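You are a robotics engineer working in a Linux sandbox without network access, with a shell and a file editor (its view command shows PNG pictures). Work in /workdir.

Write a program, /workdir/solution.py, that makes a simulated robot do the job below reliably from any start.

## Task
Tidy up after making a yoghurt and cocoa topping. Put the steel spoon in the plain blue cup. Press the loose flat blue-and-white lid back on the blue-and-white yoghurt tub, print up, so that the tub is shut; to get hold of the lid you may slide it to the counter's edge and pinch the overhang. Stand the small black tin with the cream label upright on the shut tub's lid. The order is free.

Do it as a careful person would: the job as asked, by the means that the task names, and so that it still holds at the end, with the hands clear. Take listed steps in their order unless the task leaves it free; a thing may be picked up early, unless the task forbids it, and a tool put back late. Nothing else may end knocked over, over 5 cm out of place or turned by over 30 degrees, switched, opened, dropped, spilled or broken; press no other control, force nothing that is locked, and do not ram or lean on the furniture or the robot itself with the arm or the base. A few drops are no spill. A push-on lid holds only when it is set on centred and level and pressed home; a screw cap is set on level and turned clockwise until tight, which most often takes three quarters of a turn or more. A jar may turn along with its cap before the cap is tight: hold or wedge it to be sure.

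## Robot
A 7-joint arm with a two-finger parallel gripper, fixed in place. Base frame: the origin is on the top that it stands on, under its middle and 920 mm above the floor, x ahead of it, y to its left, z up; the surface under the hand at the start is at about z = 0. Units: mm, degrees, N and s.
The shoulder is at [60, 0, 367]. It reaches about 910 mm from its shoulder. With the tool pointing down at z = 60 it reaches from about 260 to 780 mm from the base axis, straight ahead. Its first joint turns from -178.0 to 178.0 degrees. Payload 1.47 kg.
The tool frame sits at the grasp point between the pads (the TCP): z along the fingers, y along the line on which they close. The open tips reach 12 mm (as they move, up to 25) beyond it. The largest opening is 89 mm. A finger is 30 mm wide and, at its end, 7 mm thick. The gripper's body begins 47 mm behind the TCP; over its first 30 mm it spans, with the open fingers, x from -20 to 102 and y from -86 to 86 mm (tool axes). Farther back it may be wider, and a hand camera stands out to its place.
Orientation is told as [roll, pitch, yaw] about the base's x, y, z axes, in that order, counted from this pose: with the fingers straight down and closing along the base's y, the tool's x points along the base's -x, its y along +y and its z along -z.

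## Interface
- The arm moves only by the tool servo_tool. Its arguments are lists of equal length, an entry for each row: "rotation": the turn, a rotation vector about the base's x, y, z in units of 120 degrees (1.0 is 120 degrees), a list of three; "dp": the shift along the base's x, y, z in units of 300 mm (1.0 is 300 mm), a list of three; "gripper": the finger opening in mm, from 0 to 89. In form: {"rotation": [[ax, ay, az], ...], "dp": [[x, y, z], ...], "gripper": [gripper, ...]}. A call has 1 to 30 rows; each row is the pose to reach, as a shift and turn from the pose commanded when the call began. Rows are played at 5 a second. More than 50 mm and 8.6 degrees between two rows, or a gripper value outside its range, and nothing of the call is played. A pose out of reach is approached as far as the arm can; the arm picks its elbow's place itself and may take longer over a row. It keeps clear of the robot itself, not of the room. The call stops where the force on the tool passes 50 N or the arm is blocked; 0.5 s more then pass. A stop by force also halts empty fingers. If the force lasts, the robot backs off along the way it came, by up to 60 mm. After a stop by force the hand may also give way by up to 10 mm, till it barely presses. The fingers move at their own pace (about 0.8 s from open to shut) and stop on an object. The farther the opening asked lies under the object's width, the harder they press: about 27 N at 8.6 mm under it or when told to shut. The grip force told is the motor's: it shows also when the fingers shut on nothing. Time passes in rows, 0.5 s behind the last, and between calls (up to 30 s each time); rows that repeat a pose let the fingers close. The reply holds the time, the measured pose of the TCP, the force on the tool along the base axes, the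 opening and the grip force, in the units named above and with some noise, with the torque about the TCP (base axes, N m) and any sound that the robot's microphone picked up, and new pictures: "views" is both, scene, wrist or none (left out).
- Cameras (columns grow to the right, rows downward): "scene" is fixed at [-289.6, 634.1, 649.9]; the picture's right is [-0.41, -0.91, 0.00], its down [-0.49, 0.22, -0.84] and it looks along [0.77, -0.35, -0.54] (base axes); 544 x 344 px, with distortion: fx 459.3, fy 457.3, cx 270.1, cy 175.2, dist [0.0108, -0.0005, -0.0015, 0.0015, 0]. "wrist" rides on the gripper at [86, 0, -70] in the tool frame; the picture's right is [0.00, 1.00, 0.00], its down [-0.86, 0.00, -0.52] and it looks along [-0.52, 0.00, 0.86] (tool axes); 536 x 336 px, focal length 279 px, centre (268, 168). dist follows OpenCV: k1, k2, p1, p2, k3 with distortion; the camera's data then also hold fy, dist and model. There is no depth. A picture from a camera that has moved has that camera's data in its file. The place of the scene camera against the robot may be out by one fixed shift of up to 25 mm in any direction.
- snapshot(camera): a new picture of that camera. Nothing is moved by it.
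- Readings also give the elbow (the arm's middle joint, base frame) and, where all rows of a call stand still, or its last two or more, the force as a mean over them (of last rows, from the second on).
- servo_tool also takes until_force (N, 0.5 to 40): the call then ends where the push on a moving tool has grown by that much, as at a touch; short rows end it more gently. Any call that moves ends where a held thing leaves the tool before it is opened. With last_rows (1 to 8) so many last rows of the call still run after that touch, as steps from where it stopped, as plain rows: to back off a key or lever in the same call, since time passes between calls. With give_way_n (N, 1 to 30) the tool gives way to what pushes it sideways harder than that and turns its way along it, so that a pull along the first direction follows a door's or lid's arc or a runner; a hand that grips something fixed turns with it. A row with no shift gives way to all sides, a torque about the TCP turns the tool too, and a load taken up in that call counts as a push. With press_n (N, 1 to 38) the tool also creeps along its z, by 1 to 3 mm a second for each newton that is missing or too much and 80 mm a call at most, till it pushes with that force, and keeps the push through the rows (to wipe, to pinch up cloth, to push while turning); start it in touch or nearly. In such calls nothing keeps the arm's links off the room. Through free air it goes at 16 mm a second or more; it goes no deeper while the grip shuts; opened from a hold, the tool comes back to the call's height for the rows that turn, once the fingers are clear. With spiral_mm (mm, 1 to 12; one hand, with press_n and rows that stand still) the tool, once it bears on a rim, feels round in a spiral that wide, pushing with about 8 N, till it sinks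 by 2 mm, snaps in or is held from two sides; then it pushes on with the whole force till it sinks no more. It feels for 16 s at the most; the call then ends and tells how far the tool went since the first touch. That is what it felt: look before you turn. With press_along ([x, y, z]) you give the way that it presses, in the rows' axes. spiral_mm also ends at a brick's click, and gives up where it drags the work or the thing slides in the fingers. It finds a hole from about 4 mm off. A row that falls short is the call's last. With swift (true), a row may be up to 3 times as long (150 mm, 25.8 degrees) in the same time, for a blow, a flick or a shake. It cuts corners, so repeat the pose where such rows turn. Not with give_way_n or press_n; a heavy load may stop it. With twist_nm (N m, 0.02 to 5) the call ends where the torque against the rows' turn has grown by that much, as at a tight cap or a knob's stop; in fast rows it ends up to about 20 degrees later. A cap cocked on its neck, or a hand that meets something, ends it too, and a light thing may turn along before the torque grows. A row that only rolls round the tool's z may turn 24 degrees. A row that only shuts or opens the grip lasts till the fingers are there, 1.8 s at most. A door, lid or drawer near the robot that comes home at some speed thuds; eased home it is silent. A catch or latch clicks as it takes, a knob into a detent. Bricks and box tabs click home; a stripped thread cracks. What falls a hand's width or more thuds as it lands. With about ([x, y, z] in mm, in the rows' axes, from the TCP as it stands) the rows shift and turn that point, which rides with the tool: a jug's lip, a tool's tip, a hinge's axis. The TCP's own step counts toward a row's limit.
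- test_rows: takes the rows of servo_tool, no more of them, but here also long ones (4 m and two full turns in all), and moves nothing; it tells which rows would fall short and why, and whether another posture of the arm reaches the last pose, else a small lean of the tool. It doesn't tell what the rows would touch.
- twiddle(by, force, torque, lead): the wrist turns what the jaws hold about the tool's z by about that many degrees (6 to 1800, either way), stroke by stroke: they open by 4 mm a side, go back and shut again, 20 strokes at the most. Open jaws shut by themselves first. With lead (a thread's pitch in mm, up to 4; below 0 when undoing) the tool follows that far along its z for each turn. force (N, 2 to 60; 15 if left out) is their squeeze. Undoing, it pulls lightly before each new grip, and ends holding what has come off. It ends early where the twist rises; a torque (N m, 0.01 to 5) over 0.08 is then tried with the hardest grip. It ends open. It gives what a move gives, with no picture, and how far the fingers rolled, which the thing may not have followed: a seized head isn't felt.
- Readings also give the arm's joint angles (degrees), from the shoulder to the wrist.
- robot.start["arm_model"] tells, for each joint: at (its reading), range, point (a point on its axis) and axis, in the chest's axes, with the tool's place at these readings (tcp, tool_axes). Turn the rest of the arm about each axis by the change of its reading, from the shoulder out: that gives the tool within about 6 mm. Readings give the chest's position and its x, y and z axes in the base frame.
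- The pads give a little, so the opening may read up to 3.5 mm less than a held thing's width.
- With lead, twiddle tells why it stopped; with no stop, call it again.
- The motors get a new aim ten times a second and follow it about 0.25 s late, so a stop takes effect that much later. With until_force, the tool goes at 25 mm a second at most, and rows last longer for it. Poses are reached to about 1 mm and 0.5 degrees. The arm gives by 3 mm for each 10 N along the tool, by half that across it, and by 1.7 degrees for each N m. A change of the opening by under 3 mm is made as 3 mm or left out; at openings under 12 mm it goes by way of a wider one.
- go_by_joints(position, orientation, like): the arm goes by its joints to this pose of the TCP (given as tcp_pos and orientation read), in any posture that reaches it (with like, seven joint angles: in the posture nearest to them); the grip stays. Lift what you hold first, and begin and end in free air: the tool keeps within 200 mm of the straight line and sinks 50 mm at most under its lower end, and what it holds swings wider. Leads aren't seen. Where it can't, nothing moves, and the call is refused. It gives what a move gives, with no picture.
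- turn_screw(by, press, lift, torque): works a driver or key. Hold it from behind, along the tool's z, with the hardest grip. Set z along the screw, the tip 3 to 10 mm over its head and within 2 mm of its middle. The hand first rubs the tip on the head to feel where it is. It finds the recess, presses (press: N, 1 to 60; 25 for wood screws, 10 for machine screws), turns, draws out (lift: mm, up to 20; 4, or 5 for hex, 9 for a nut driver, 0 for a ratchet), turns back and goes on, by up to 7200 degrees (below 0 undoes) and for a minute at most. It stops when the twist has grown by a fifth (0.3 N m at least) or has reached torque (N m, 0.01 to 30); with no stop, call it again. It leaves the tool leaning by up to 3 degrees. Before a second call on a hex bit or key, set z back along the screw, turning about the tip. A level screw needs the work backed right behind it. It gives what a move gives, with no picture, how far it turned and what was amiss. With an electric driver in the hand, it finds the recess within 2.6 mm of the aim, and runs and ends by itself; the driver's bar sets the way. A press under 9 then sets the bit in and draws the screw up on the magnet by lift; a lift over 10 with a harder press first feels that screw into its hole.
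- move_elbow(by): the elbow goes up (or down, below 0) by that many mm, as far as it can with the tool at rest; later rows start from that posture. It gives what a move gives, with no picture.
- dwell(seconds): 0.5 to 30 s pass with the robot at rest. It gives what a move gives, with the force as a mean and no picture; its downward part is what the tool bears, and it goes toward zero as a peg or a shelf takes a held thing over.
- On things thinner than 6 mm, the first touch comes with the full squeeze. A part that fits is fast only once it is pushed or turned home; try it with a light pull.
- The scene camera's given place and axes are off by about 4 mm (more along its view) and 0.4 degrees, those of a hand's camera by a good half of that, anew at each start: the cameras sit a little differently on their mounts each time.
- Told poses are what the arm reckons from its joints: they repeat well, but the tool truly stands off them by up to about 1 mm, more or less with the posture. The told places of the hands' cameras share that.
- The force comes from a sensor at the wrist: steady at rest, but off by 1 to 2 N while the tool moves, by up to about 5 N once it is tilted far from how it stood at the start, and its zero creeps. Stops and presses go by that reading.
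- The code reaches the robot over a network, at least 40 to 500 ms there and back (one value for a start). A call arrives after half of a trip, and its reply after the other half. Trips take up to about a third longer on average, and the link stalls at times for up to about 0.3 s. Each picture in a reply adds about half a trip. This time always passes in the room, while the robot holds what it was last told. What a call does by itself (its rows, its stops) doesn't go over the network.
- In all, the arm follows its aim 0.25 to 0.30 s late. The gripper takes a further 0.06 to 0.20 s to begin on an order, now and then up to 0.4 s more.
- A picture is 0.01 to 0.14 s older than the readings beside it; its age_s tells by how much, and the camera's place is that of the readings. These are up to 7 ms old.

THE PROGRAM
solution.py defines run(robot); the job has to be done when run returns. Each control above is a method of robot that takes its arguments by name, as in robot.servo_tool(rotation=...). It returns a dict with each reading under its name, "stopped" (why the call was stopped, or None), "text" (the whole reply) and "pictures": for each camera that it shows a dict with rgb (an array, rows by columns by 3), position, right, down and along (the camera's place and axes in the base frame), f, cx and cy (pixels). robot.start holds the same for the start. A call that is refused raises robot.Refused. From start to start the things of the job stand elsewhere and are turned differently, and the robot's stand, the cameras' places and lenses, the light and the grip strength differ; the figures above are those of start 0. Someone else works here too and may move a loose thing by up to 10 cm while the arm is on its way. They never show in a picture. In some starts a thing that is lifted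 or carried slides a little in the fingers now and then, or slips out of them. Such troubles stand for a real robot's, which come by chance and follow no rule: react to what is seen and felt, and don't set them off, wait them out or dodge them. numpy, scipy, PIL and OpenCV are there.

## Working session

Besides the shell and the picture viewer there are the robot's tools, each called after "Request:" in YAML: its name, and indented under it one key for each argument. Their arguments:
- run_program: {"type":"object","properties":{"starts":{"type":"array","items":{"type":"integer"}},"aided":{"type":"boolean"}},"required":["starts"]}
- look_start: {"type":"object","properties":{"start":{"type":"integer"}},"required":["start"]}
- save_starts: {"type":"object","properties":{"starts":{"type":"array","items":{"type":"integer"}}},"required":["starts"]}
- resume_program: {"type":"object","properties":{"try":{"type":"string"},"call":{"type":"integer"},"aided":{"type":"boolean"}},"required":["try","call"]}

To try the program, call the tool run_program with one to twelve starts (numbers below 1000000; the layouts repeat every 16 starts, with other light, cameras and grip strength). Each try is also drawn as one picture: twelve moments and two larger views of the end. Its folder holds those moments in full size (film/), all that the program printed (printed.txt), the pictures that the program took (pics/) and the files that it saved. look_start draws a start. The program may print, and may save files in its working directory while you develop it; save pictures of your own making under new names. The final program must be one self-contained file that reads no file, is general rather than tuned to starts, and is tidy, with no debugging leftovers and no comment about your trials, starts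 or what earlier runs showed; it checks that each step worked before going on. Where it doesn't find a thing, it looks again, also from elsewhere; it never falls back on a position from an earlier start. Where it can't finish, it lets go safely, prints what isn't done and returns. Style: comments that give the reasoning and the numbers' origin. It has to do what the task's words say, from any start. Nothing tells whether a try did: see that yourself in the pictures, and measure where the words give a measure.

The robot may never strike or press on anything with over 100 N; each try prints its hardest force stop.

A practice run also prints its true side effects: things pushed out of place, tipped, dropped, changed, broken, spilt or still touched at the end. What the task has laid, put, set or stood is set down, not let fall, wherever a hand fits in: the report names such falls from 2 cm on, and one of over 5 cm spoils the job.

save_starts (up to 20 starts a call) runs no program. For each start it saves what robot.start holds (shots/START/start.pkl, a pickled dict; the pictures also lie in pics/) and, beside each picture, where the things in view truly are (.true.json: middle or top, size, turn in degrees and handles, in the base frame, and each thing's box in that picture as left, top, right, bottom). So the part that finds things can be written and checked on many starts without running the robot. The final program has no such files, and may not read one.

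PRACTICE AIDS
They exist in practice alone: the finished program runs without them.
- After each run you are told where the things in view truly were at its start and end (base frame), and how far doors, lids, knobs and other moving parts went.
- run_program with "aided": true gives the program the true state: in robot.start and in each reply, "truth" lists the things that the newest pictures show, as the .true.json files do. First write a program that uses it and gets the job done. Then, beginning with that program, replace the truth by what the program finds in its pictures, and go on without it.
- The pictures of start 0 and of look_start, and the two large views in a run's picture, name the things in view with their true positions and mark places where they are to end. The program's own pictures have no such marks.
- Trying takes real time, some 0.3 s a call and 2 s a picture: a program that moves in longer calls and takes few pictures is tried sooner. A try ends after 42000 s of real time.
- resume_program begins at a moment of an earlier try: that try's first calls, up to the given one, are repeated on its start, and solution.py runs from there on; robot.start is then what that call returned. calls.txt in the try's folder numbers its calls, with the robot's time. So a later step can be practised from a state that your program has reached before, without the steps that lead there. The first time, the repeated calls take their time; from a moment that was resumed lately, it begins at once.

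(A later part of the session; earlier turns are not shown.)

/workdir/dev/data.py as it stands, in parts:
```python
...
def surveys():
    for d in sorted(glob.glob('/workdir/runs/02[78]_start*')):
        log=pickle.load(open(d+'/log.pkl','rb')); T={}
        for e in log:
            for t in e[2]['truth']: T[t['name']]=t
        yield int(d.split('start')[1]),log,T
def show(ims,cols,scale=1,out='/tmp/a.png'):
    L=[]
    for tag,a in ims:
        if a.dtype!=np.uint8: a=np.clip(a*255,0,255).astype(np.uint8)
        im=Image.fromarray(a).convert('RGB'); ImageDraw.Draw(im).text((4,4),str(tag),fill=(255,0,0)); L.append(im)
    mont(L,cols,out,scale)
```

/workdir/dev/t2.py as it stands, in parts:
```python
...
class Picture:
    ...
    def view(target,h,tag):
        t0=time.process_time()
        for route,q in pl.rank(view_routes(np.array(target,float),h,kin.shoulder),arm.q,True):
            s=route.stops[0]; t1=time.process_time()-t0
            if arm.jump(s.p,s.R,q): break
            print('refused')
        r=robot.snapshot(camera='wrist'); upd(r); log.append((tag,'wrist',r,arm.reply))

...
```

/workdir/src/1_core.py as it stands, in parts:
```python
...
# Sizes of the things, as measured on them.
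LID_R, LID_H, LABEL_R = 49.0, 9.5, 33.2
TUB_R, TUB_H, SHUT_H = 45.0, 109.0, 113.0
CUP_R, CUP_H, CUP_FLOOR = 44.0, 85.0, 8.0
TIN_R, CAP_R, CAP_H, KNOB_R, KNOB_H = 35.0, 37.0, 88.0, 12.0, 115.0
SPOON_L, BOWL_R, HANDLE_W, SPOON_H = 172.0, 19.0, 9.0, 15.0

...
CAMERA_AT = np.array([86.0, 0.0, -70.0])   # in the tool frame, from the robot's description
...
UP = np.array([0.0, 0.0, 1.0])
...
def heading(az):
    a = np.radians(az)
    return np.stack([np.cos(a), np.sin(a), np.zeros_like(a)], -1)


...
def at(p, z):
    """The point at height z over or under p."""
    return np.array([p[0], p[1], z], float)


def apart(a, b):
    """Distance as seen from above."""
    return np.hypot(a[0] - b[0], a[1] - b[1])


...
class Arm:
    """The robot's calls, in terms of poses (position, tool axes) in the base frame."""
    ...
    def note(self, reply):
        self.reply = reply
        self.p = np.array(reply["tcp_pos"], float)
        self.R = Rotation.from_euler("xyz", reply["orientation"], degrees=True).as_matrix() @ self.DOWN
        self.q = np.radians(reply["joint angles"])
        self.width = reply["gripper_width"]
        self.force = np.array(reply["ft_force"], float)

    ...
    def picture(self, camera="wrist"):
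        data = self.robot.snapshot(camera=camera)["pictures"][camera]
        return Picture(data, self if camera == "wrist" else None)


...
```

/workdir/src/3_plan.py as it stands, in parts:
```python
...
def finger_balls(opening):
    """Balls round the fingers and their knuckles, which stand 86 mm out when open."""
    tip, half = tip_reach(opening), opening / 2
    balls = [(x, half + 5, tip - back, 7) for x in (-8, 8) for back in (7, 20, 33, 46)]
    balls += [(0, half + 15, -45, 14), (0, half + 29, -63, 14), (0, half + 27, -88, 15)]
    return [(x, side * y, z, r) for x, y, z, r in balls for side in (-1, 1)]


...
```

View /tmp/a.png

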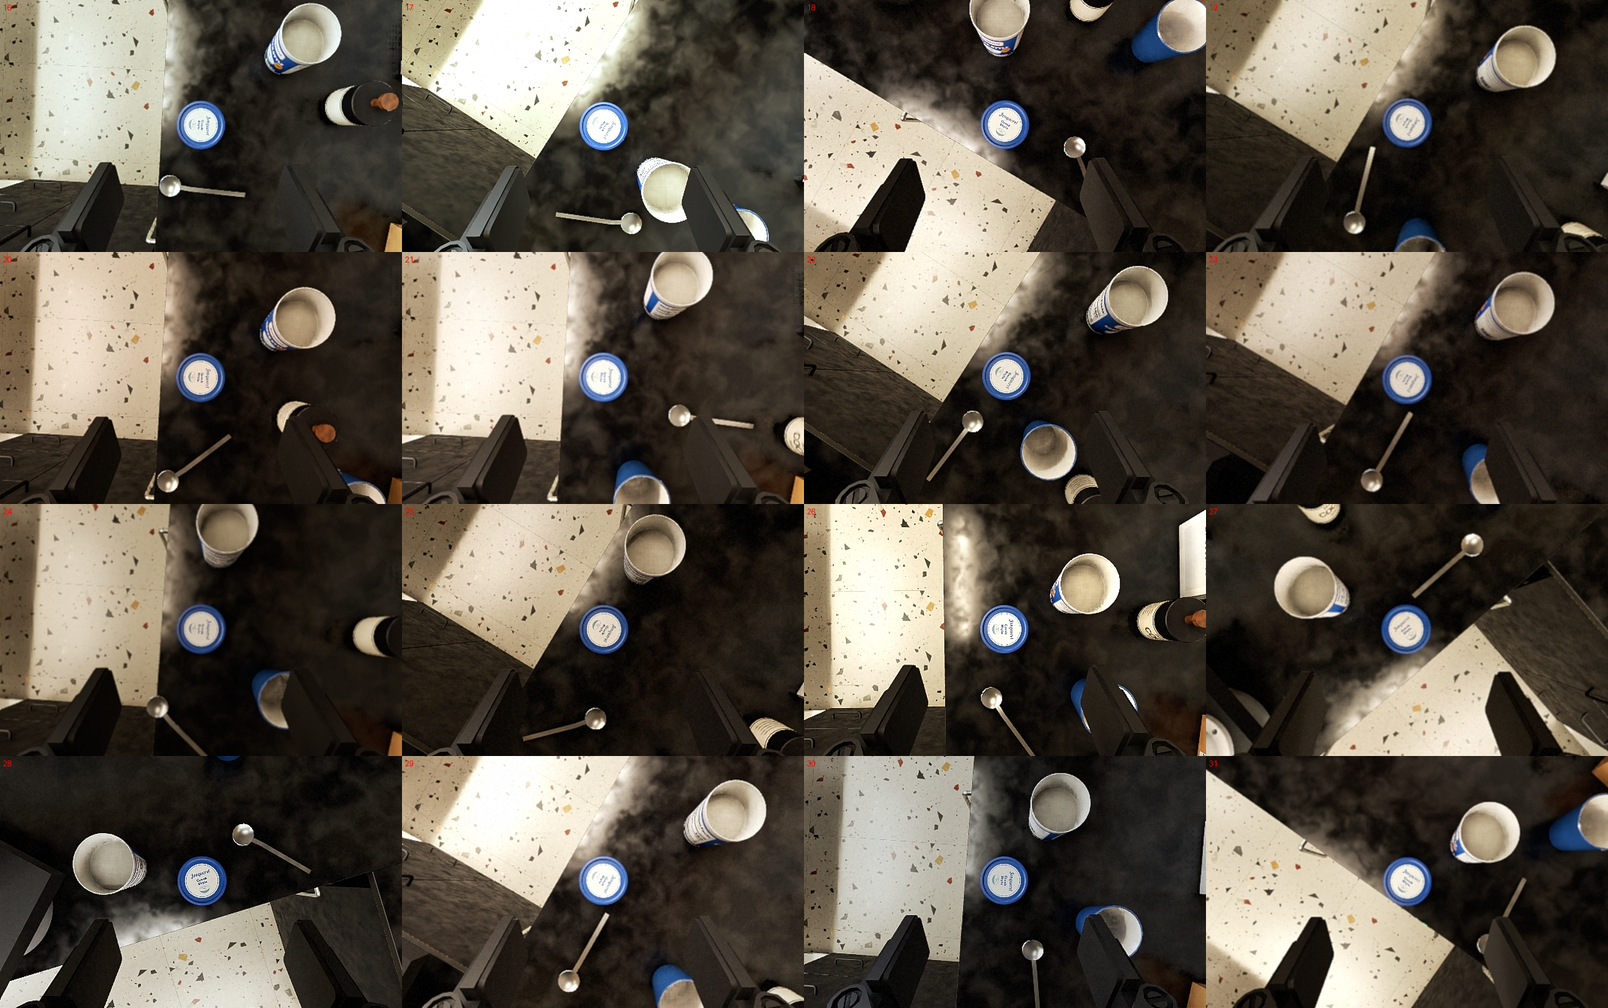

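View /tmp/b.png

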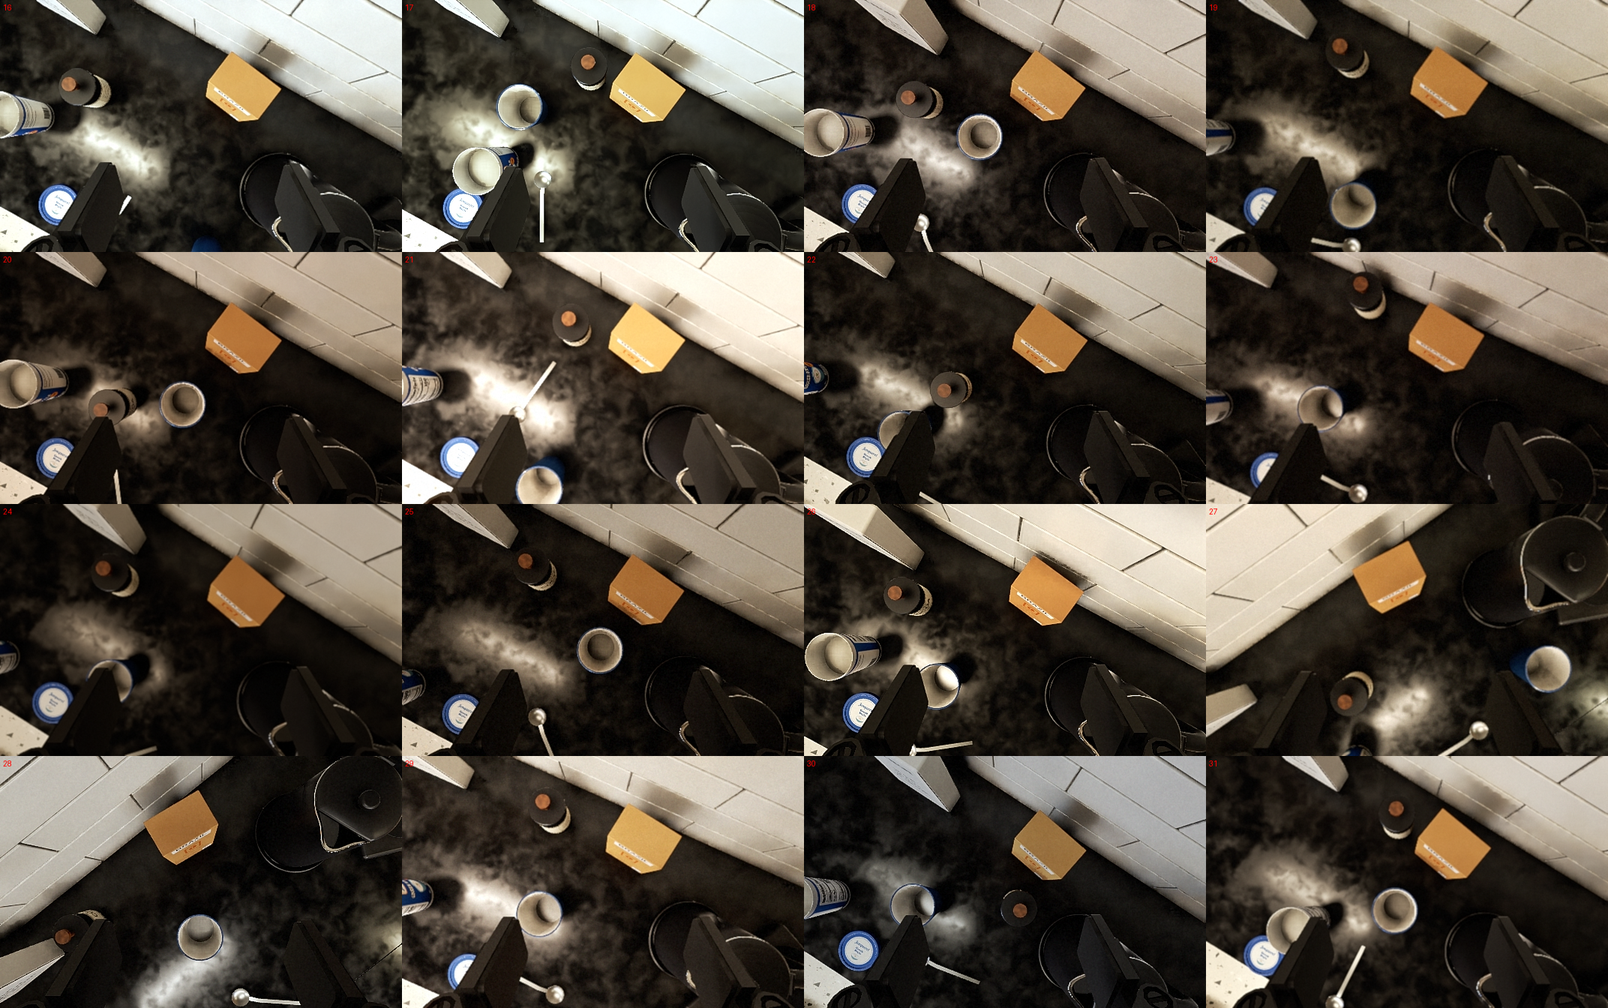

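```bash
cd /workdir
cat > src/2_vision.py <<'EOF'
# -------------------------------------------------------------------------------------- seeing

class Picture:
    """A picture with its camera. `grey` is brightness; `blue` is above 0 for blue, below for brown."""

    def __init__(self, data, arm=None):
        self.eye = np.array(data["position"], float)
        self.axes = np.array([data["right"], data["down"], data["along"]], float)
        self.focal = np.array([data["f"], data.get("fy", data["f"])], float)
        self.centre = np.array([data["cx"], data["cy"]], float)
        rgb = np.asarray(data["rgb"], np.float32) / 255
        if "dist" in data:
            lens = np.diag([*self.focal, 1.0])
            lens[:2, 2] = self.centre
            rgb = cv2.undistort(rgb, lens, np.array(data["dist"], float))
        # Most of what is bright here is white, so the brightest tenth shows the colour cast.
        cast = np.median(rgb[rgb.min(2) >= np.percentile(rgb.min(2), 90)], 0) + 0.01
        red, _, blue = np.moveaxis(cv2.GaussianBlur(rgb, (0, 0), 0.6) * cast.mean() / cast, 2, 0)
        self.grey, self.blue = rgb.mean(2), (blue - red) / (blue + red + 0.15)
        if arm is not None:
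            balls = np.array([ball for ball in finger_balls(arm.width) if ball[2] > CAMERA_AT[2]])
            for finger in (balls[0::2], balls[1::2]):
                hidden = self.cover(arm.p + finger[:, :3] @ arm.R.T, finger[:, 3] + 1.5)
                self.grey[hidden] = self.blue[hidden] = np.nan

    def pixels(self, X):
        local = (X - self.eye) @ self.axes.T
        return self.centre + self.focal * local[..., :2] / np.maximum(local[..., 2:], 1e-3)

    def on_level(self, pixels, z):
        """Where the rays through these pixels come down to the height z."""
        rays = (pixels - self.centre) / self.focal @ self.axes[:2] + self.axes[2]
        return self.eye + rays * (z - self.eye[2]) / np.minimum(rays[..., 2:], -1e-3)

    def read(self, channel, X):
        """The channel's values at the points X; NaN outside the picture and behind the fingers."""
        u, v = np.moveaxis(self.pixels(X), -1, 0)
        return ndimage.map_coordinates(channel, [v, u], order=1, cval=np.nan)

    def cover(self, centres, radii):
        """The pixels within the convex outline of these balls."""
        rims = centres[:, None] + np.asarray(radii)[:, None, None] * (AROUND @ self.axes)
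        outline = np.clip(self.pixels(rims.reshape(-1, 3)), -3000, 3000).astype(np.int32)
        return cv2.fillConvexPoly(np.zeros(self.grey.shape, np.uint8), cv2.convexHull(outline), 1) > 0

    def grain(self, X):
        """The size of a pixel at X."""
        return (X - self.eye) @ self.axes[2] / self.focal[0]

    def slant(self, X):
        return np.degrees(np.arctan2(apart(X, self.eye), self.eye[2] - X[2]))


AROUND = heading(np.arange(0, 360, 15.0))


def ramp(value, low, high):
    return np.clip((value - low) / (high - low), 0, 1)


def contrast(a, b):
    """How much brighter a is than b, whatever the exposure."""
    return (a - b) / (a + b + 0.1)


def share(evidence, least=0.5):
    """Mean of the evidence that is in view. Less than the share `least` in view counts as against."""
    return np.nansum(evidence, -1) / np.maximum(np.isfinite(evidence).sum(-1), least * evidence.shape[-1])


def ring(picture, channel, centres, radius, drop=0.0):
    """Values round level circles. The side that faces the camera is taken `drop` lower."""
    X = centres[:, None] + np.reshape(radius, (-1, 1, 1)) * AROUND
    X[..., 2] -= drop * (((picture.eye - X) * AROUND).sum(-1) > 0)
    return picture.read(channel, X)


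def skyline(picture, centres, radius, directions=AROUND):
    """1 where a rim stands against the background, NaN where the wall under it shows instead."""
    towards = (picture.eye - centres) @ directions.T - radius
    return np.where(towards < 0.1 * (picture.eye[2] - centres[:, 2:]), 1.0, np.nan)


def lid_look(picture, c):
    """A white label within a blue ring that ends at the lid's edge."""
    label, band, beyond = (ring(picture, picture.blue, c, r, drop) for r, drop in ((28, 0), (40, 0), (55, LID_H)))
    lit = contrast(ring(picture, picture.grey, c, 28), ring(picture, picture.grey, c, 40))
    return share(ramp(band - label, 0.02, 0.1) * ramp(lit, 0, 0.05), 0.7) * ramp(share(ramp(band - beyond, 0, 0.08)), 0.3, 0.7)


def vessel_look(picture, c, radius):
    """How well a white opening of this radius shows, and how much of its rim is blue."""
    margin = 2 * picture.grain(c)
    inner, outer = (ring(picture, picture.grey, c, radius + way * margin) for way in (-1, 1))
    edge = share(ramp(contrast(inner, outer), 0.05, 0.25) * skyline(picture, c, radius), 0.45)
    filled = share(ramp(contrast(ring(picture, picture.grey, c, radius / 2), np.nanmedian(outer, 1)[:, None]), -0.1, 0.1))
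    rim = np.fmax.reduce([ring(picture, picture.blue, c, radius + way * margin) for way in (0, 0.5, 1)])
    inside = ring(picture, picture.blue, c, radius - 2 * margin)
    return edge * filled * (share(ramp(inside, 0.05, 0.15)) < 0.2), share(ramp(rim, 0.04, 0.14))


def tub_look(picture, c):
    white, blue_rim = vessel_look(picture, c, TUB_R)
    return white * (1 - ramp(blue_rim, 0.25, 0.6))


def cup_look(picture, c):
    white, blue_rim = vessel_look(picture, c, CUP_INNER_R)
    return white * ramp(blue_rim, 0.25, 0.6)


def tin_look(picture, c):
    """The brown knob on the black cap."""
    knob, round_it = (ring(picture, picture.blue, c, r, 8) for r in (0.6 * KNOB_R, 1.4 * KNOB_R))
    lit = np.nanmedian(ring(picture, picture.grey, c, 0.5 * KNOB_R), 1)[:, None]
    cap = ring(picture, picture.grey, c - (KNOB_H - CAP_H) * UP, 0.8 * CAP_R)
    return share(ramp(round_it - knob, 0.04, 0.18) * ramp(-knob, 0.08, 0.16), 0.8) * share(ramp(contrast(lit, cap), -0.05, 0.12))


def bowl_look(picture, c):
    inner, outer = (ring(picture, picture.grey, c, BOWL_R + way) for way in (-4, 4))
    return share(ramp(contrast(inner, outer), 0.03, 0.25), 0.8)


def best_places(picture, look, z, near=None, within=np.inf, count=4):
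    """The places at height z where a look fits best, as (score, place); every other pixel is tried."""
    v, u = np.mgrid[0:picture.grey.shape[0]:2, 0:picture.grey.shape[1]:2]
    places = picture.on_level(np.stack([u, v], -1), z)
    tried = (picture.grey[v, u] > 0.12) & (np.linalg.norm(places - picture.eye, axis=-1) < 1800)
    if near is not None:
        tried &= np.linalg.norm((places - near)[..., :2], axis=-1) < within
    scores = np.zeros(u.shape)
    scores[tried] = look(picture, places[tried])
    scores = ndimage.gaussian_filter(scores, 0.4)
    peaks = (scores == ndimage.maximum_filter(scores, 9)) & (scores > 0.15)
    return sorted(zip(scores[peaks], places[peaks]), key=lambda peak: -peak[0])[:count]


def steepest_fall(picture, channel, starts, ways, reach):
    """How far along each way, within +-reach, the channel falls fastest. NaN where it does not."""
    steps = np.linspace(-reach, reach, 33)
    values = picture.read(channel, starts[:, None] + steps[:, None] * ways[..., None, :])
    fall = -ndimage.gaussian_filter1d(values, 2.0, order=1, mode="nearest")
    fall = np.where(np.isfinite(fall).all(1, keepdims=True), fall, 0)
    peak = fall.max(1, keepdims=True)
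    weight = np.maximum(fall - 0.6 * peak, 0) * (np.abs(steps - steps[fall.argmax(1), None]) < reach / 2)
    clear = (peak[:, 0] > max(0.25 * np.percentile(peak, 75), 0.002)) & (fall[:, [0, -1]].max(1) < 0.7 * peak[:, 0])
    return np.where(clear, weight @ steps / (weight.sum(1) + 1e-12), np.nan)


def fit_circle(picture, channel, centre, radius, drop=0.0, only_skyline=False):
    """Fits a level circle to where the channel falls outwards: its centre, radius and support.

    The radius is free where the edge shows all round; else it is held to the one given.
    """
    ways = heading(np.arange(0, 360, 4.0))
    size = radius
    for reach in (5, 3.5, 3.5):
        grain = picture.grain(centre)
        X = centre + size * ways
        X[:, 2] -= drop * (((picture.eye - X) * ways).sum(1) > 0)
        found = steepest_fall(picture, channel, X, ways, reach * grain)
        if only_skyline:
            found *= skyline(picture, centre[None], radius, ways)[0]
        seen = np.isfinite(found)
        if seen.sum() < 20:
            return centre, size, 0.0
        points = (X + found[:, None] * ways)[seen, :2]
        hold = 0.1 if np.linalg.norm(ways[seen].mean(0)) < 0.35 else 1.0
        fit = least_squares(lambda c: np.append(np.linalg.norm(points - c[:2], axis=1) - c[2], [hold * (c[2] - radius)] * 20),
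                            [*centre[:2], size], loss="soft_l1", f_scale=0.3 * grain)
        centre, size = at(fit.x, centre[2]), fit.x[2]
    return centre, size, (np.abs(fit.fun[:len(points)]) < 0.7 * grain).sum() / len(ways)


Sighting = namedtuple("Sighting", "score p way", defaults=(None,))


def see_lid(picture, z=LID_H, **where):
    for score, p in best_places(picture, lid_look, z, **where):
        p, radius, support = fit_circle(picture, picture.grey, p, LABEL_R)
        yield Sighting(score * ramp(support, 0.2, 0.5) * (1 - ramp(abs(radius / LABEL_R - 1), 0.06, 0.12)), p)


def see_vessel(picture, look, z, radius, where):
    for score, p in best_places(picture, look, z, **where):
        p, size, support = fit_circle(picture, picture.grey, p, radius, only_skyline=True)
        yield Sighting(score * ramp(support, 0.15, 0.45) * (1 - ramp(abs(size / radius - 1), 0.04, 0.08)), p)


def see_tub(picture, **where):
    return see_vessel(picture, tub_look, TUB_H, TUB_R, where)


def see_cup(picture, **where):
    return see_vessel(picture, cup_look, CUP_H, CUP_INNER_R, where)


def see_tin(picture, z=KNOB_H, **where):
    for score, p in best_places(picture, tin_look, z, **where):
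        p, _, support = fit_circle(picture, -picture.blue * picture.grey, p, KNOB_R, drop=6)
        yield Sighting(score * ramp(support, 0.2, 0.5), p)


def see_spoon(picture, **where):
    """A bright bowl from which a bright strip runs out. Gives the bowl and the handle's way."""
    ways = heading(np.arange(0, 360, 1.0))
    across = np.cross(UP, ways)[:, None]
    stations = np.linspace(BOWL_R + 10, SPOON_L - BOWL_R - 8, 24)[:, None]
    for score, bowl in best_places(picture, bowl_look, BOWL_Z, count=25, **where):
        line = at(bowl, HANDLE_Z) + stations * ways[:, None]
        left, middle, right = (picture.read(picture.grey, line + side * HANDLE_W * across) for side in (-1, 0, 1))
        ridge = share(ramp(contrast(middle, np.maximum(left, right)), 0.03, 0.2), 0.8)
        k = ndimage.gaussian_filter1d(ridge, 1, mode="wrap").argmax()
        if ridge[k] < 0.4:
            continue
        bowl = fit_circle(picture, picture.grey, bowl, BOWL_R)[0]
        sides = [steepest_fall(picture, picture.grey, line[k] + side * HANDLE_W / 2 * across[k], side * across[k], 6)
                 for side in (1, -1)]
        middles = line[k] + (sides[0] - sides[1])[:, None] / 2 * across[k]
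        middles = middles[np.isfinite(middles[:, 0]), :2]
        if len(middles) >= 10:
            *way, x, y = cv2.fitLine(np.vstack([middles, bowl[:2]]).astype(np.float32), cv2.DIST_HUBER, 1, 0.01, 0.01)[:, 0]
            way, on_line = at(way, 0) * np.sign(ways[k, :2] @ way), at((x, y), BOWL_Z)
            yield Sighting(ridge[k] * ramp(score, 0.1, 0.6), on_line + way * ((bowl - on_line) @ way), way)


def best(sightings, least=0.45):
    """The best of some sightings, or None if none is good."""
    return max((s for s in sightings if s.score >= least), key=lambda s: s.score, default=None)


EOF
python - <<'EOF'
s=open('/workdir/src/1_core.py').read()
s=s.replace("CUP_R, CUP_H, CUP_FLOOR = 44.0, 85.0, 8.0","CUP_R, CUP_INNER_R, CUP_H, CUP_FLOOR = 44.0, 41.0, 85.0, 8.0")
s=s.replace("SPOON_L, BOWL_R, HANDLE_W, SPOON_H = 172.0, 19.0, 9.0, 15.0","SPOON_L, SPOON_H, BOWL_R, BOWL_Z, HANDLE_W, HANDLE_Z = 172.0, 15.0, 19.0, 9.0, 9.0, 6.0")
open('/workdir/src/1_core.py','w').write(s)
EOF
cat > dev/lib.py <<'EOF'
import warnings,glob,types,sys,os
warnings.simplefilter('ignore')
for _f in sorted(glob.glob('/workdir/src/[1-9]*.py')): exec(compile(open(_f).read(),_f,'exec'))
sys.path.insert(0,'/workdir')
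from dev.data import *
def pic_of(e):
    a=Arm.__new__(Arm); a.note(e[3]); return Picture(e[2]['pictures'][e[1]],a if e[1]=='wrist' else None)
def true_place(T,n):
    nm={'lid':'lid','tub':'dairy tub','cup':'bean cup','tin':'cocoa tin','spoon':'cupping spoon'}[n]; t=T[nm]; p=np.array(t['centre'])
    if n=='spoon': p=p+heading(t['yaw'])*(86-BOWL_R)
    return p
SEE=dict(lid=see_lid,tub=see_tub,cup=see_cup,tin=see_tin,spoon=see_spoon)
EOF
cat > dev/ev1.py <<'EOF'
from lib import *
import time
close=dict(lid=0,spoon=5,cup=6,tin=7,tub=8)
names=sys.argv[1:] or list(SEE)
for n in names:
    t0=time.time(); print('==',n)
    for s,log,T in surveys():
        p=true_place(T,n); good=[]; bad=(0,None); err=None
        for i,e in enumerate(log):
            P=pic_of(e); g=0
            for x in SEE[n](P):
                if apart(x.p,p)<14:
                    if x.score>g:
                        g=x.score
                        if i==close[n]: err=(x.p-p)[:2].round(1)
                elif x.score>bad[0]: bad=(round(x.score,2),i,P.pixels(x.p).round(),round(apart(x.p,p)))
            good.append(g)
        print(s,'survey',' '.join('%.2f'%g for g in good[:5]),'close %.2f'%good[close[n]],err,'false',*bad)
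    print(round((time.time()-t0)/144,2),'s/pic')
EOF
cd dev; python ev1.py
```

```text
== lid
16 survey 1.00 1.00 0.00 0.00 0.34 close 1.00 [-0.5  0.8] false 0.02 3 [ 12. 151.] 247
17 survey 1.00 1.00 0.00 0.00 0.21 close 1.00 [ 2.8 -1.8] false 0.01 3 [168. 141.] 286
18 survey 1.00 1.00 0.00 0.00 0.27 close 1.00 [ 2.8 -1.5] false 0.02 4 [350.  53.] 344
19 survey 1.00 1.00 0.00 0.00 0.16 close 1.00 [-0.2  8.1] false 0.16 8 [514. 186.] 395
20 survey 1.00 1.00 0.00 0.00 0.38 close 1.00 [-1.7  0. ] false 0.26 6 [108.  31.] 175
21 survey 1.00 1.00 0.00 0.00 0.00 close 1.00 [0.5 1.5] false 0.04 3 [ 13. 183.] 196
22 survey 1.00 1.00 0.00 0.00 0.65 close 1.00 [0.8 3.3] false 0.09 7 [103.   6.] 225
23 survey 1.00 1.00 0.00 0.00 0.29 close 1.00 [ 0.8 -4.2] false 0.23 1 [534. 197.] 460
24 survey 1.00 1.00 0.00 0.69 0.42 close 1.00 [ 0.6 -0.5] false 0.13 3 [  7. 203.] 156
25 survey 1.00 1.00 0.00 0.00 0.45 close 1.00 [1.7 1.3] false 0.16 5 [527.  98.] 377
26 survey 1.00 1.00 0.00 0.00 0.45 close 1.00 [-0.5  1.6] false 0.18 4 [183.  38.] 142
27 survey 1.00 1.00 0.00 0.00 0.18 close 1.00 [-1.7  0.1] false 0.01 4 [295.  55.] 414
28 survey 1.00 1.00 0.00 0.00 0.00 close 1.00 [ 2.1 -0.6] false 0.12 4 [ 22. 219.] 419
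29 survey 1.00 1.00 0.00 0.00 0.05 close 1.00 [-1.9  1.3] false 0.04 7 [  8. 265.] 227
30 survey 1.00 1.00 0.00 0.75 0.84 close 1.00 [-0.3  1. ] false 0 None
31 survey 1.00 1.00 0.00 0.36 0.45 close 1.00 [ 2.2 -1. ] false 0.22 5 [508.  58.] 446
0.33 s/pic
== tub
16 survey 0.99 0.99 0.46 0.00 0.00 close 0.99 [0.5 0.8] false 0.13 4 [491. 183.] 594
17 survey 0.36 0.00 0.00 0.49 0.98 close 0.97 [ 0.5 -3.2] false 0.33 3 [158. 142.] 147
18 survey 0.17 0.98 0.69 0.26 0.00 close 0.94 [3.2 0.5] false 0.19 4 [356.  43.] 290
19 survey 0.98 0.97 0.00 0.00 0.00 close 0.97 [6.1 3.1] false 0.43 4 [292. 118.] 353
20 survey 0.98 0.97 0.59 0.14 0.00 close 0.97 [-2.   1.7] false 0.12 4 [363.  69.] 310
21 survey 0.63 0.97 0.00 0.00 0.00 close 0.82 [0.7 0.7] false 0.86 4 [273. 159.] 356
22 survey 0.99 0.97 0.00 0.00 0.00 close 0.99 [2.4 0.2] false 0.34 4 [238.  75.] 288
23 survey 0.95 0.96 0.00 0.00 0.00 close 0.93 [-2.6 -3.2] false 0.39 4 [261.  38.] 283
24 survey 0.40 0.83 0.00 0.00 0.00 close 0.88 [ 0.2 -0.2] false 0.39 4 [267.  80.] 291
25 survey 0.77 0.77 0.00 0.00 0.60 close 0.88 [ 1.2 -0.2] false 0.29 4 [381.  59.] 453
26 survey 0.99 0.99 0.31 0.95 0.00 close 0.98 [0.4 1.2] false 0.13 5 [211. 154.] 287
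27 survey 0.89 0.93 0.00 0.00 0.00 close 0.97 [-1.6 -2.6] false 0.35 4 [301.  45.] 448
28 survey 0.97 0.96 0.00 0.00 0.00 close 0.93 [ 1.7 -0.1] false 0.26 2 [195. 223.] 151
29 survey 0.98 0.97 0.00 0.00 0.00 close 0.95 [1.  0.8] false 0.48 4 [288.  46.] 316
30 survey 0.99 0.99 0.00 0.00 0.00 close 0.97 [0.7 0.8] false 0.19 7 [188. 215.] 353
31 survey 0.99 0.00 0.00 0.00 0.98 close 0.98 [ 2.4 -0.2] false 0.17 6 [140. 108.] 41
0.47 s/pic
== cup
16 survey 0.00 0.00 0.00 0.00 0.00 close 0.00 None false 0 None
17 survey 0.00 0.44 0.05 0.22 0.00 close 0.00 None false 0 None
18 survey 0.00 0.00 0.00 0.16 0.48 close 0.00 None false 0 None
19 survey 0.00 0.00 0.00 0.11 0.00 close 0.00 None false 0 None
20 survey 0.00 0.00 0.00 0.00 0.15 close 0.00 None false 0 None
21 survey 0.00 0.00 0.00 0.00 0.00 close 0.00 None false 0 None
22 survey 0.62 0.00 0.00 0.00 0.57 close 0.19 [2.1 1.4] false 0 None
23 survey 0.00 0.00 0.00 0.00 0.04 close 0.00 None false 0 None
24 survey 0.00 0.00 0.00 0.00 0.00 close 0.00 None false 0 None
25 survey 0.00 0.00 0.00 0.00 0.00 close 0.00 None false 0 None
26 survey 0.00 0.00 0.00 0.16 0.12 close 0.17 [0.4 1. ] false 0 None
27 survey 0.00 0.00 0.00 0.00 0.16 close 0.00 None false 0 None
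28 survey 0.00 0.00 0.00 0.07 0.26 close 0.00 None false 0 None
29 survey 0.00 0.00 0.00 0.00 0.00 close 0.00 None false 0 None
30 survey 0.00 0.00 0.00 0.16 0.67 close 0.21 [ 0.9 -0.1] false 0 None
31 survey 0.00 0.00 0.00 0.00 0.34 close 0.00 None false 0 None
0.45 s/pic
== tin
16 survey 0.79 0.82 0.99 0.89 0.00 close 1.00 [0.4 0.3] false 0.29 3 [140. 124.] 72
17 survey 0.00 0.00 0.00 0.99 0.00 close 0.99 [-0.2 -3. ] false 0.24 3 [324. 156.] 151
18 survey 0.00 0.82 0.98 0.94 0.00 close 1.00 [ 3.1 -0.2] false 0.38 3 [321. 154.] 253
19 survey 0.00 0.00 0.00 0.95 0.00 close 0.99 [5.8 0.3] false 0.34 7 [383. 202.] 129
20 survey 0.40 0.00 0.00 0.64 0.90 close 0.99 [-1.6  0.6] false 0.33 3 [322. 155.] 267
21 survey 0.00 0.00 0.00 0.97 0.00 close 0.98 [0.9 0.1] false 0.21 3 [323. 155.] 168
22 survey 0.00 0.00 0.00 0.92 0.94 close 0.99 [2.  1.4] false 0.4 3 [325. 155.] 199
23 survey 0.00 0.00 0.79 0.96 0.00 close 0.97 [-3.4 -1.9] false 0.46 3 [322. 153.] 223
24 survey 0.00 0.78 0.97 0.95 0.00 close 0.99 [ 1.3 -0.6] false 0.39 3 [324. 157.] 274
25 survey 0.00 0.00 0.00 0.96 0.00 close 0.99 [0.3 0.1] false 0.45 3 [323. 154.] 244
26 survey 0.00 0.84 0.99 0.96 0.00 close 0.99 [0.8 1.7] false 0.4 3 [321. 155.] 280
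27 survey 0.00 0.70 0.00 0.98 0.78 close 0.98 [-1.3 -2.2] false 0.46 3 [280. 113.] 243
28 survey 0.00 0.00 0.99 0.85 0.00 close 1.00 [1.9 0.8] false 0.41 3 [278. 110.] 324
29 survey 0.00 0.00 0.09 0.95 0.00 close 0.98 [ 1.6 -0.4] false 0.27 3 [323. 149.] 223
30 survey 0.00 0.00 0.00 0.99 0.86 close 1.00 [0.8 0. ] false 0.41 3 [322. 159.] 81
31 survey 0.00 0.00 0.06 0.97 0.00 close 0.99 [ 2.2 -0.6] false 0.45 3 [325. 158.] 155
0.31 s/pic
== spoon
16 survey 1.00 0.00 0.00 0.00 0.00 close 1.00 [1.5 0.6] false 0.54 6 [483. 215.] 550
17 survey 1.00 0.00 0.00 0.00 1.00 close 1.00 [-2.2 -3.6] false 0.76 5 [238. 261.] 210
18 survey 0.00 0.00 0.00 0.00 1.00 close 1.00 [1.  4.2] false 0.8 2 [54. 48.] 901
19 survey 1.00 0.00 0.00 0.00 0.92 close 1.00 [1.9 9.7] false 0.58 6 [166. 101.] 123
20 survey 1.00 0.00 0.00 0.00 1.00 close 1.00 [-0.   0.4] false 0.53 6 [34. 14.] 391
21 survey 0.68 0.00 0.00 0.00 1.00 close 0.92 [13.4 -0.9] false 0.74 6 [ 81. 211.] 168
22 survey 1.00 0.00 0.00 0.00 0.45 close 1.00 [1.7 0.3] false 0.53 0 [363. 108.] 270
23 survey 1.00 0.00 0.00 0.62 1.00 close 1.00 [-0.2 -2. ] false 0.76 0 [288. 187.] 196
24 survey 0.99 0.00 0.00 0.00 0.65 close 0.00 None false 0.84 5 [257. 136.] 20
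25 survey 1.00 0.00 0.00 0.68 1.00 close 1.00 [-0.7  0.5] false 0.47 3 [76. 14.] 505
26 survey 1.00 0.00 0.00 0.00 0.00 close 0.00 None false 0.91 5 [243. 144.] 17
27 survey 1.00 0.00 0.00 0.68 1.00 close 1.00 [-3.9 -0.6] false 0.69 0 [248. 147.] 211
28 survey 1.00 1.00 0.00 0.89 1.00 close 1.00 [ 2.4 -3.1] false 0.62 5 [362. 122.] 220
29 survey 1.00 0.00 0.00 0.68 1.00 close 1.00 [-0.9  4.1] false 0.69 0 [289. 183.] 202
30 survey 0.94 0.00 0.00 0.00 1.00 close 1.00 [-0.8 -1.5] false 0.71 2 [67. 45.] 870
31 survey 0.71 0.00 0.00 1.00 1.00 close 1.00 [ 4.5 -1.1] false 0.5 1 [355. 273.] 225
0.24 s/pic
```

```bash
cd /workdir/dev; cat > ev2.py <<'EOF'
from lib import *
close=dict(lid=0,spoon=5,cup=6,tin=7,tub=8); Z=dict(lid=LID_H,cup=85,tub=109,tin=115,spoon=9)
S=list(surveys()); ims=[]
for n,r0 in (('lid',33.2),('tub',45),('cup',42),('tin',12)):
    R=[];prof=[];pb=[]
    for s,log,T in S:
        P=pic_of(log[close[n]]); p=at(true_place(T,n),Z[n])
        if n in SEE and n!='cup': p=best(SEE[n](P)).p
        c,r,sup=fit_circle(P,P.grey if n!='tin' else -P.blue*P.grey,p,r0); R.append(r)
        rs=np.arange(r0-8,r0+7.1,1) if n!='lid' else np.arange(30,54,1.5)
        prof.append([np.nanmedian(ring(P,P.grey,c[None],r)) for r in rs]); pb.append([np.nanmedian(ring(P,P.blue,c[None],r)) for r in rs])
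    print(n,np.round(R,1),np.mean(R).round(2)); print(' r',rs); print(' g',np.mean(prof,0).round(2)); print(' b',np.mean(pb,0).round(2)); print(' bmin',np.min(pb,0).round(2)); print(' bmax',np.max(pb,0).round(2))
for s,log,T in S:
    if s in (16,20,21,24,26,28):
        for n in('cup','tub','spoon','tin'):
            P=pic_of(log[close[n]]); u,v=P.pixels(at(T[{'cup':'bean cup','tub':'dairy tub','spoon':'cupping spoon','tin':'cocoa tin'}[n]]['centre'],Z[n])).astype(int)
            ims.append((s,cv2.resize(log[close[n]][2]['pictures']['wrist']['rgb'][v-66:v+66,u-66:u+66],None,fx=2,fy=2,interpolation=cv2.INTER_CUBIC)))
show([ims[i*4+j] for j in range(4) for i in range(6)],6)
EOF
python ev2.py
```

```text
lid [33.2 33.2 33.3 34.  33.7 33.7 33.  34.1 34.2 33.6 33.2 34.1 33.8 33.6
 32.9 33.5] 33.57
 r [30.  31.5 33.  34.5 36.  37.5 39.  40.5 42.  43.5 45.  46.5 48.  49.5
 51.  52.5]
 g [0.85 0.86 0.75 0.46 0.39 0.4  0.43 0.38 0.35 0.42 0.41 0.36 0.2  0.1
 0.08 0.08]
 b [ 0.03  0.05  0.12  0.26  0.38  0.41  0.38  0.39  0.4   0.37  0.39  0.38
  0.34  0.2   0.03 -0.06]
 bmin [ 0.01  0.03  0.08  0.17  0.31  0.33  0.3   0.31  0.31  0.29  0.34  0.31
  0.24  0.07 -0.08 -0.11]
 bmax [0.04 0.08 0.2  0.39 0.51 0.54 0.51 0.49 0.51 0.48 0.46 0.45 0.43 0.35
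 0.19 0.02]
tub [44.6 44.7 44.9 45.6 45.3 45.4 44.4 45.7 45.9 45.3 44.6 45.9 45.6 45.3
 44.1 44.8] 45.13
 r [37. 38. 39. 40. 41. 42. 43. 44. 45. 46. 47. 48. 49. 50. 51. 52.]
 g [0.46 0.55 0.63 0.7  0.72 0.72 0.76 0.75 0.49 0.22 0.1  0.09 0.09 0.09
 0.09 0.09]
 b [-0.1  -0.08 -0.06 -0.05 -0.04 -0.04 -0.03 -0.02 -0.03 -0.07 -0.09 -0.1
 -0.09 -0.09 -0.09 -0.09]
 bmin [-0.12 -0.11 -0.09 -0.07 -0.06 -0.06 -0.04 -0.04 -0.06 -0.13 -0.14 -0.14
 -0.13 -0.13 -0.13 -0.13]
 bmax [-0.05 -0.04 -0.03 -0.02 -0.02 -0.01 -0.    0.01 -0.01 -0.02 -0.04 -0.03
 -0.03 -0.03 -0.03 -0.02]
cup [43.9 44.7 43.2 44.4 43.5 45.6 42.6 45.1 44.2 43.4 42.8 45.4 43.7 44.7
 42.7 44.4] 44.01
 r [34. 35. 36. 37. 38. 39. 40. 41. 42. 43. 44. 45. 46. 47. 48. 49.]
 g [0.53 0.56 0.59 0.62 0.66 0.71 0.75 0.79 0.75 0.59 0.45 0.35 0.2  0.1
 0.06 0.05]
 b [-0.11 -0.1  -0.09 -0.08 -0.06 -0.05 -0.04 -0.01  0.02  0.05  0.1   0.14
  0.15  0.11  0.03 -0.04]
 bmin [-0.13 -0.13 -0.12 -0.11 -0.1  -0.09 -0.07 -0.05 -0.02  0.01  0.04  0.07
  0.07  0.03 -0.04 -0.1 ]
 bmax [-0.07 -0.06 -0.05 -0.04 -0.03 -0.02 -0.01  0.02  0.07  0.12  0.18  0.2
  0.19  0.16  0.1   0.02]
tin [12.8 12.8 12.8 13.2 13.  13.1 12.7 13.3 13.3 13.  12.8 13.3 13.  13.1
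 12.6 13. ] 12.99
 r [ 4.  5.  6.  7.  8.  9. 10. 11. 12. 13. 14. 15. 16. 17. 18. 19.]
 g [0.34 0.34 0.34 0.33 0.33 0.33 0.34 0.35 0.34 0.22 0.12 0.11 0.12 0.12
 0.12 0.12]
 b [-0.38 -0.38 -0.38 -0.37 -0.37 -0.37 -0.36 -0.34 -0.31 -0.3  -0.27 -0.19
 -0.13 -0.1  -0.1  -0.1 ]
 bmin [-0.4  -0.41 -0.41 -0.4  -0.4  -0.4  -0.39 -0.37 -0.35 -0.34 -0.34 -0.28
 -0.18 -0.13 -0.12 -0.12]
 bmax [-0.34 -0.34 -0.34 -0.34 -0.34 -0.34 -0.33 -0.31 -0.28 -0.26 -0.2  -0.1
 -0.05 -0.05 -0.05 -0.05]
```

View /tmp/a.png

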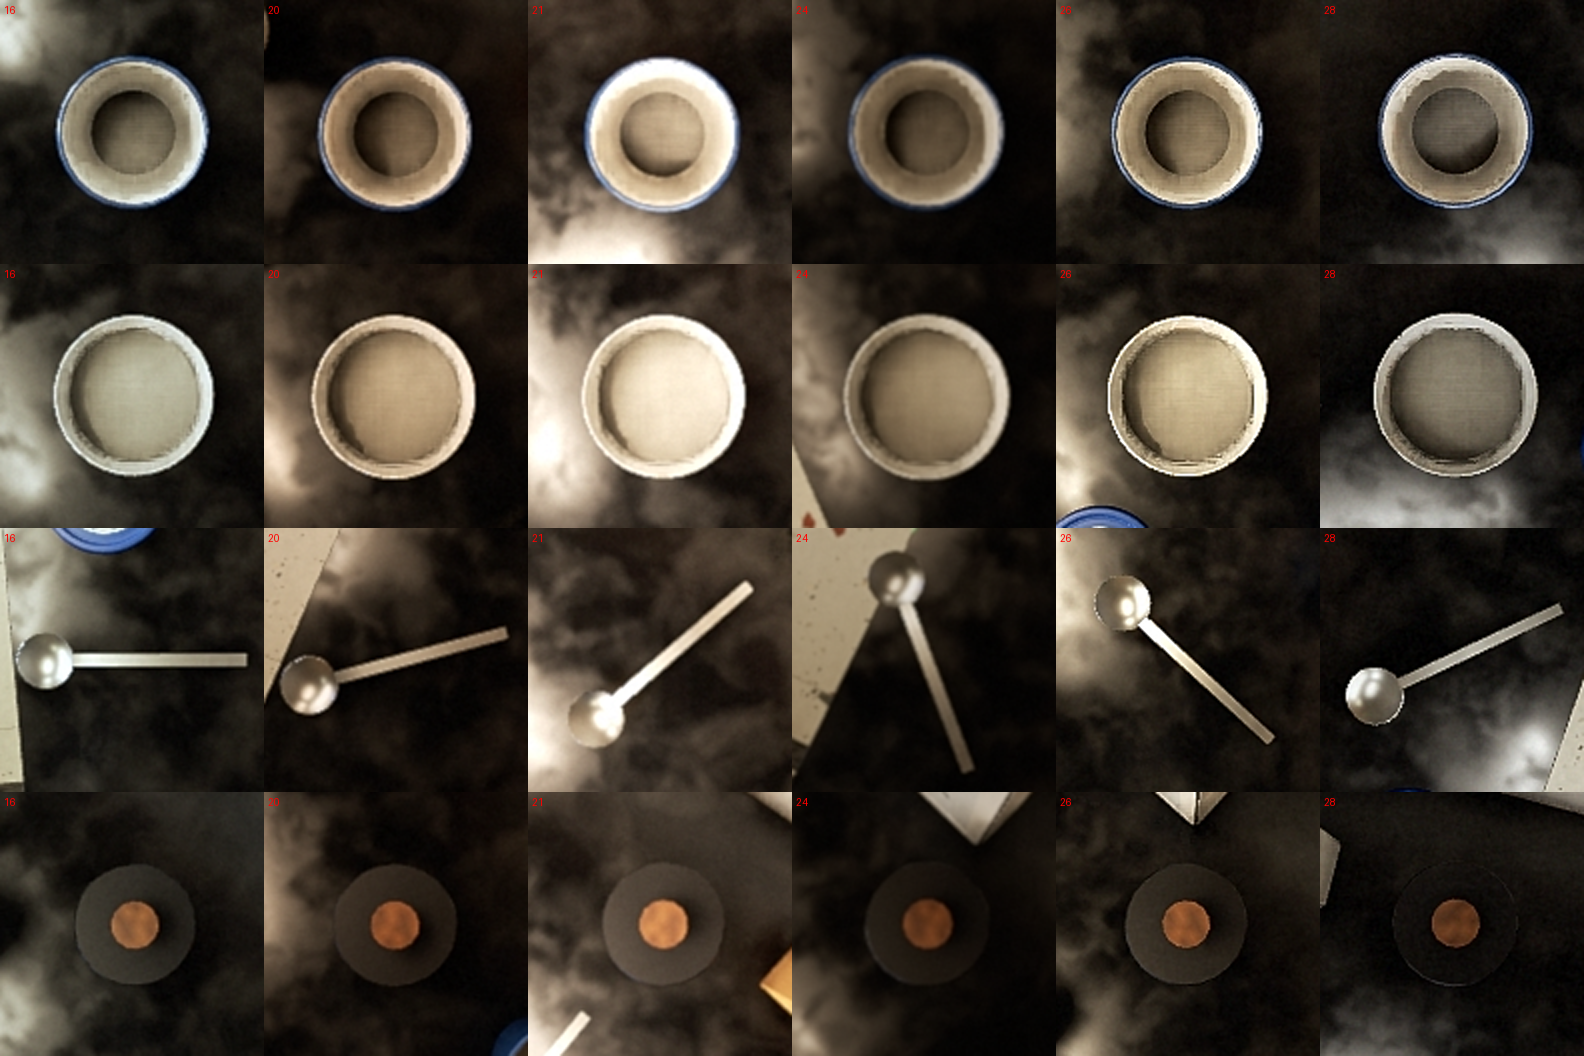

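```bash
cd /workdir/dev; sed -i 's/LID_R, LID_H, LABEL_R = 49.0, 9.5, 33.2/LID_R, LID_H, LABEL_R = 49.0, 9.5, 33.5/; s/44.0, 41.0, 85.0, 8.0/46.0, 43.5, 85.0, 8.0/; s/35.0, 37.0, 88.0, 12.0, 115.0/35.0, 37.0, 88.0, 13.0, 115.0/' ../src/1_core.py
cat > ev3.py <<'EOF'
from lib import *
Z=dict(lid=LID_H,cup=85,tub=109,tin=115)
for s,log,T in surveys():
    obs=[]
    for e in log:
        P=pic_of(e)
        for n in('lid','tub','tin'):
            p=at(true_place(T,n),Z[n]); x=best(SEE[n](P,near=p,within=20),0.9)
            if x: obs.append((P,p,P.pixels(x.p)))
    def res(c,use):
        c=c*use; out=[]
        for P,p,uv in obs:
            l=Rotation.from_rotvec(np.radians(c[3:6])).apply(P.axes@(p-P.eye)-c[:3]); m=l[:2]/l[2]
            out+=list(P.centre+P.focal*(1+c[6]/100)*m*(1+c[7]/100*(m@m))-uv)
        return np.array(out)
    o=f'{s} n={len(obs)} size {T["dairy tub"]["size"][0]} '
    for use in ([1]*6+[0,0],[1]*7+[0],[1]*8):
        f=least_squares(lambda c:np.append(res(c,np.array(use))/0.3,c/[4,4,6,.6,.6,.6,3,5]),np.zeros(8),loss='soft_l1'); r=res(f.x,np.array(use))
        o+=' | %.2f '%r.std()+(str((f.x*use).round(1)) if use[6] else '')
    print(o)
EOF
python ev3.py
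```

```text
16 n=12 size 90.0  | 0.44  | 0.45 [-0.5 -2.1 -3.1  0.5 -0.1  0.2 -0.4  0. ] | 0.39 [-0.3 -1.7 -3.8  0.4 -0.1  0.2 -0.8  1.9]
17 n=7 size 90.0  | 0.25  | 0.24 [-3.6 -1.9 -0.8 -0.1 -0.2 -0.1 -0.8  0. ] | 0.21 [-3.5 -2.   0.4 -0.  -0.2 -0.1 -0.5 -2.8]
18 n=12 size 90.0  | 0.32  | 0.27 [ 2.3  1.8  3.7  0.1  0.  -0.1 -1.3  0. ] | 0.24 [ 1.5  1.9  3.6  0.1 -0.1 -0.1 -1.5  0.8]
19 n=9 size 90.0  | 0.37  | 0.29 [-1.9  3.1  8.4  0.6 -0.6  0.4 -1.9  0. ] | 0.27 [-2.2  2.8 -0.1  0.7 -0.7  0.4 -0.6  3.6]
20 n=11 size 90.0  | 0.35  | 0.29 [ 2.5  0.8  6.2 -0.1  0.   0.1 -2.   0. ] | 0.29 [ 2.4  0.7  6.3 -0.1  0.   0.1 -2.  -0.1]
21 n=8 size 90.0  | 0.09  | 0.09 [ 0.1 -0.5 -1.6  0.3  0.1 -0.1  0.2  0. ] | 0.07 [-0.3 -0.5 -0.   0.2  0.  -0.1 -0.  -0.5]
22 n=12 size 90.0  | 0.35  | 0.35 [-0.   1.9 -3.5 -0.   0.3  0.1 -0.6  0. ] | 0.35 [-0.   1.8 -2.9  0.   0.3  0.1 -0.6 -0.3]
23 n=9 size 90.0  | 0.32  | 0.32 [ 0.6 -4.6  0.8  0.1 -0.  -0.2 -0.1  0. ] | 0.31 [ 0.6 -4.6  2.4  0.1 -0.  -0.2 -0.2 -1. ]
24 n=9 size 90.0  | 0.55  | 0.48 [-1.5  2.4 11.1 -0.3 -0.1 -0.  -2.5  0. ] | 0.48 [-1.6  2.4  6.2 -0.3 -0.1 -0.1 -1.7  1.7]
25 n=6 size 90.0  | 0.50  | 0.50 [ 1.1 -1.8 -1.4  0.4  0.2 -0.1  0.1  0. ] | 0.42 [-0.2 -2.3 -2.   0.5 -0.1 -0.2  0.8 -1.5]
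26 n=14 size 90.0  | 0.32  | 0.31 [ 1.4  1.4 -0.5 -0.1 -0.  -0.1 -0.7  0. ] | 0.32 [ 1.4  1.5 -0.3 -0.2 -0.  -0.1 -0.9  0.3]
27 n=9 size 90.0  | 0.29  | 0.27 [-0.4 -3.4  4.7  0.2 -0.4  0.1 -1.2  0. ] | 0.27 [-0.5 -3.4  5.2  0.2 -0.4  0.1 -1.2 -0.2]
28 n=8 size 90.0  | 0.35  | 0.32 [-1.1  0.4  9.5  0.2  0.   0.  -1.7  0. ] | 0.31 [-1.   0.4  9.1  0.2  0.   0.  -1.9  1.9]
29 n=10 size 90.0  | 0.34  | 0.33 [-1.5  0.3  1.8  0.2 -0.2 -0.2 -0.9  0. ] | 0.33 [-1.5  0.3  1.9  0.2 -0.2 -0.2 -0.9 -0.1]
30 n=13 size 90.0  | 0.48  | 0.48 [ 1.3  0.3 -7.5  0.1  0.1 -0.4 -0.1  0. ] | 0.47 [ 1.   0.3 -7.8  0.1  0.1 -0.4  0.1 -0.2]
31 n=9 size 90.0  | 0.64  | 0.64 [ 1.7  0.2 -3.9  0.4  0.3 -0.  -0.3  0. ] | 0.53 [  1.4  -0.4 -14.    0.5   0.3  -0.    1.3   4.4]
```

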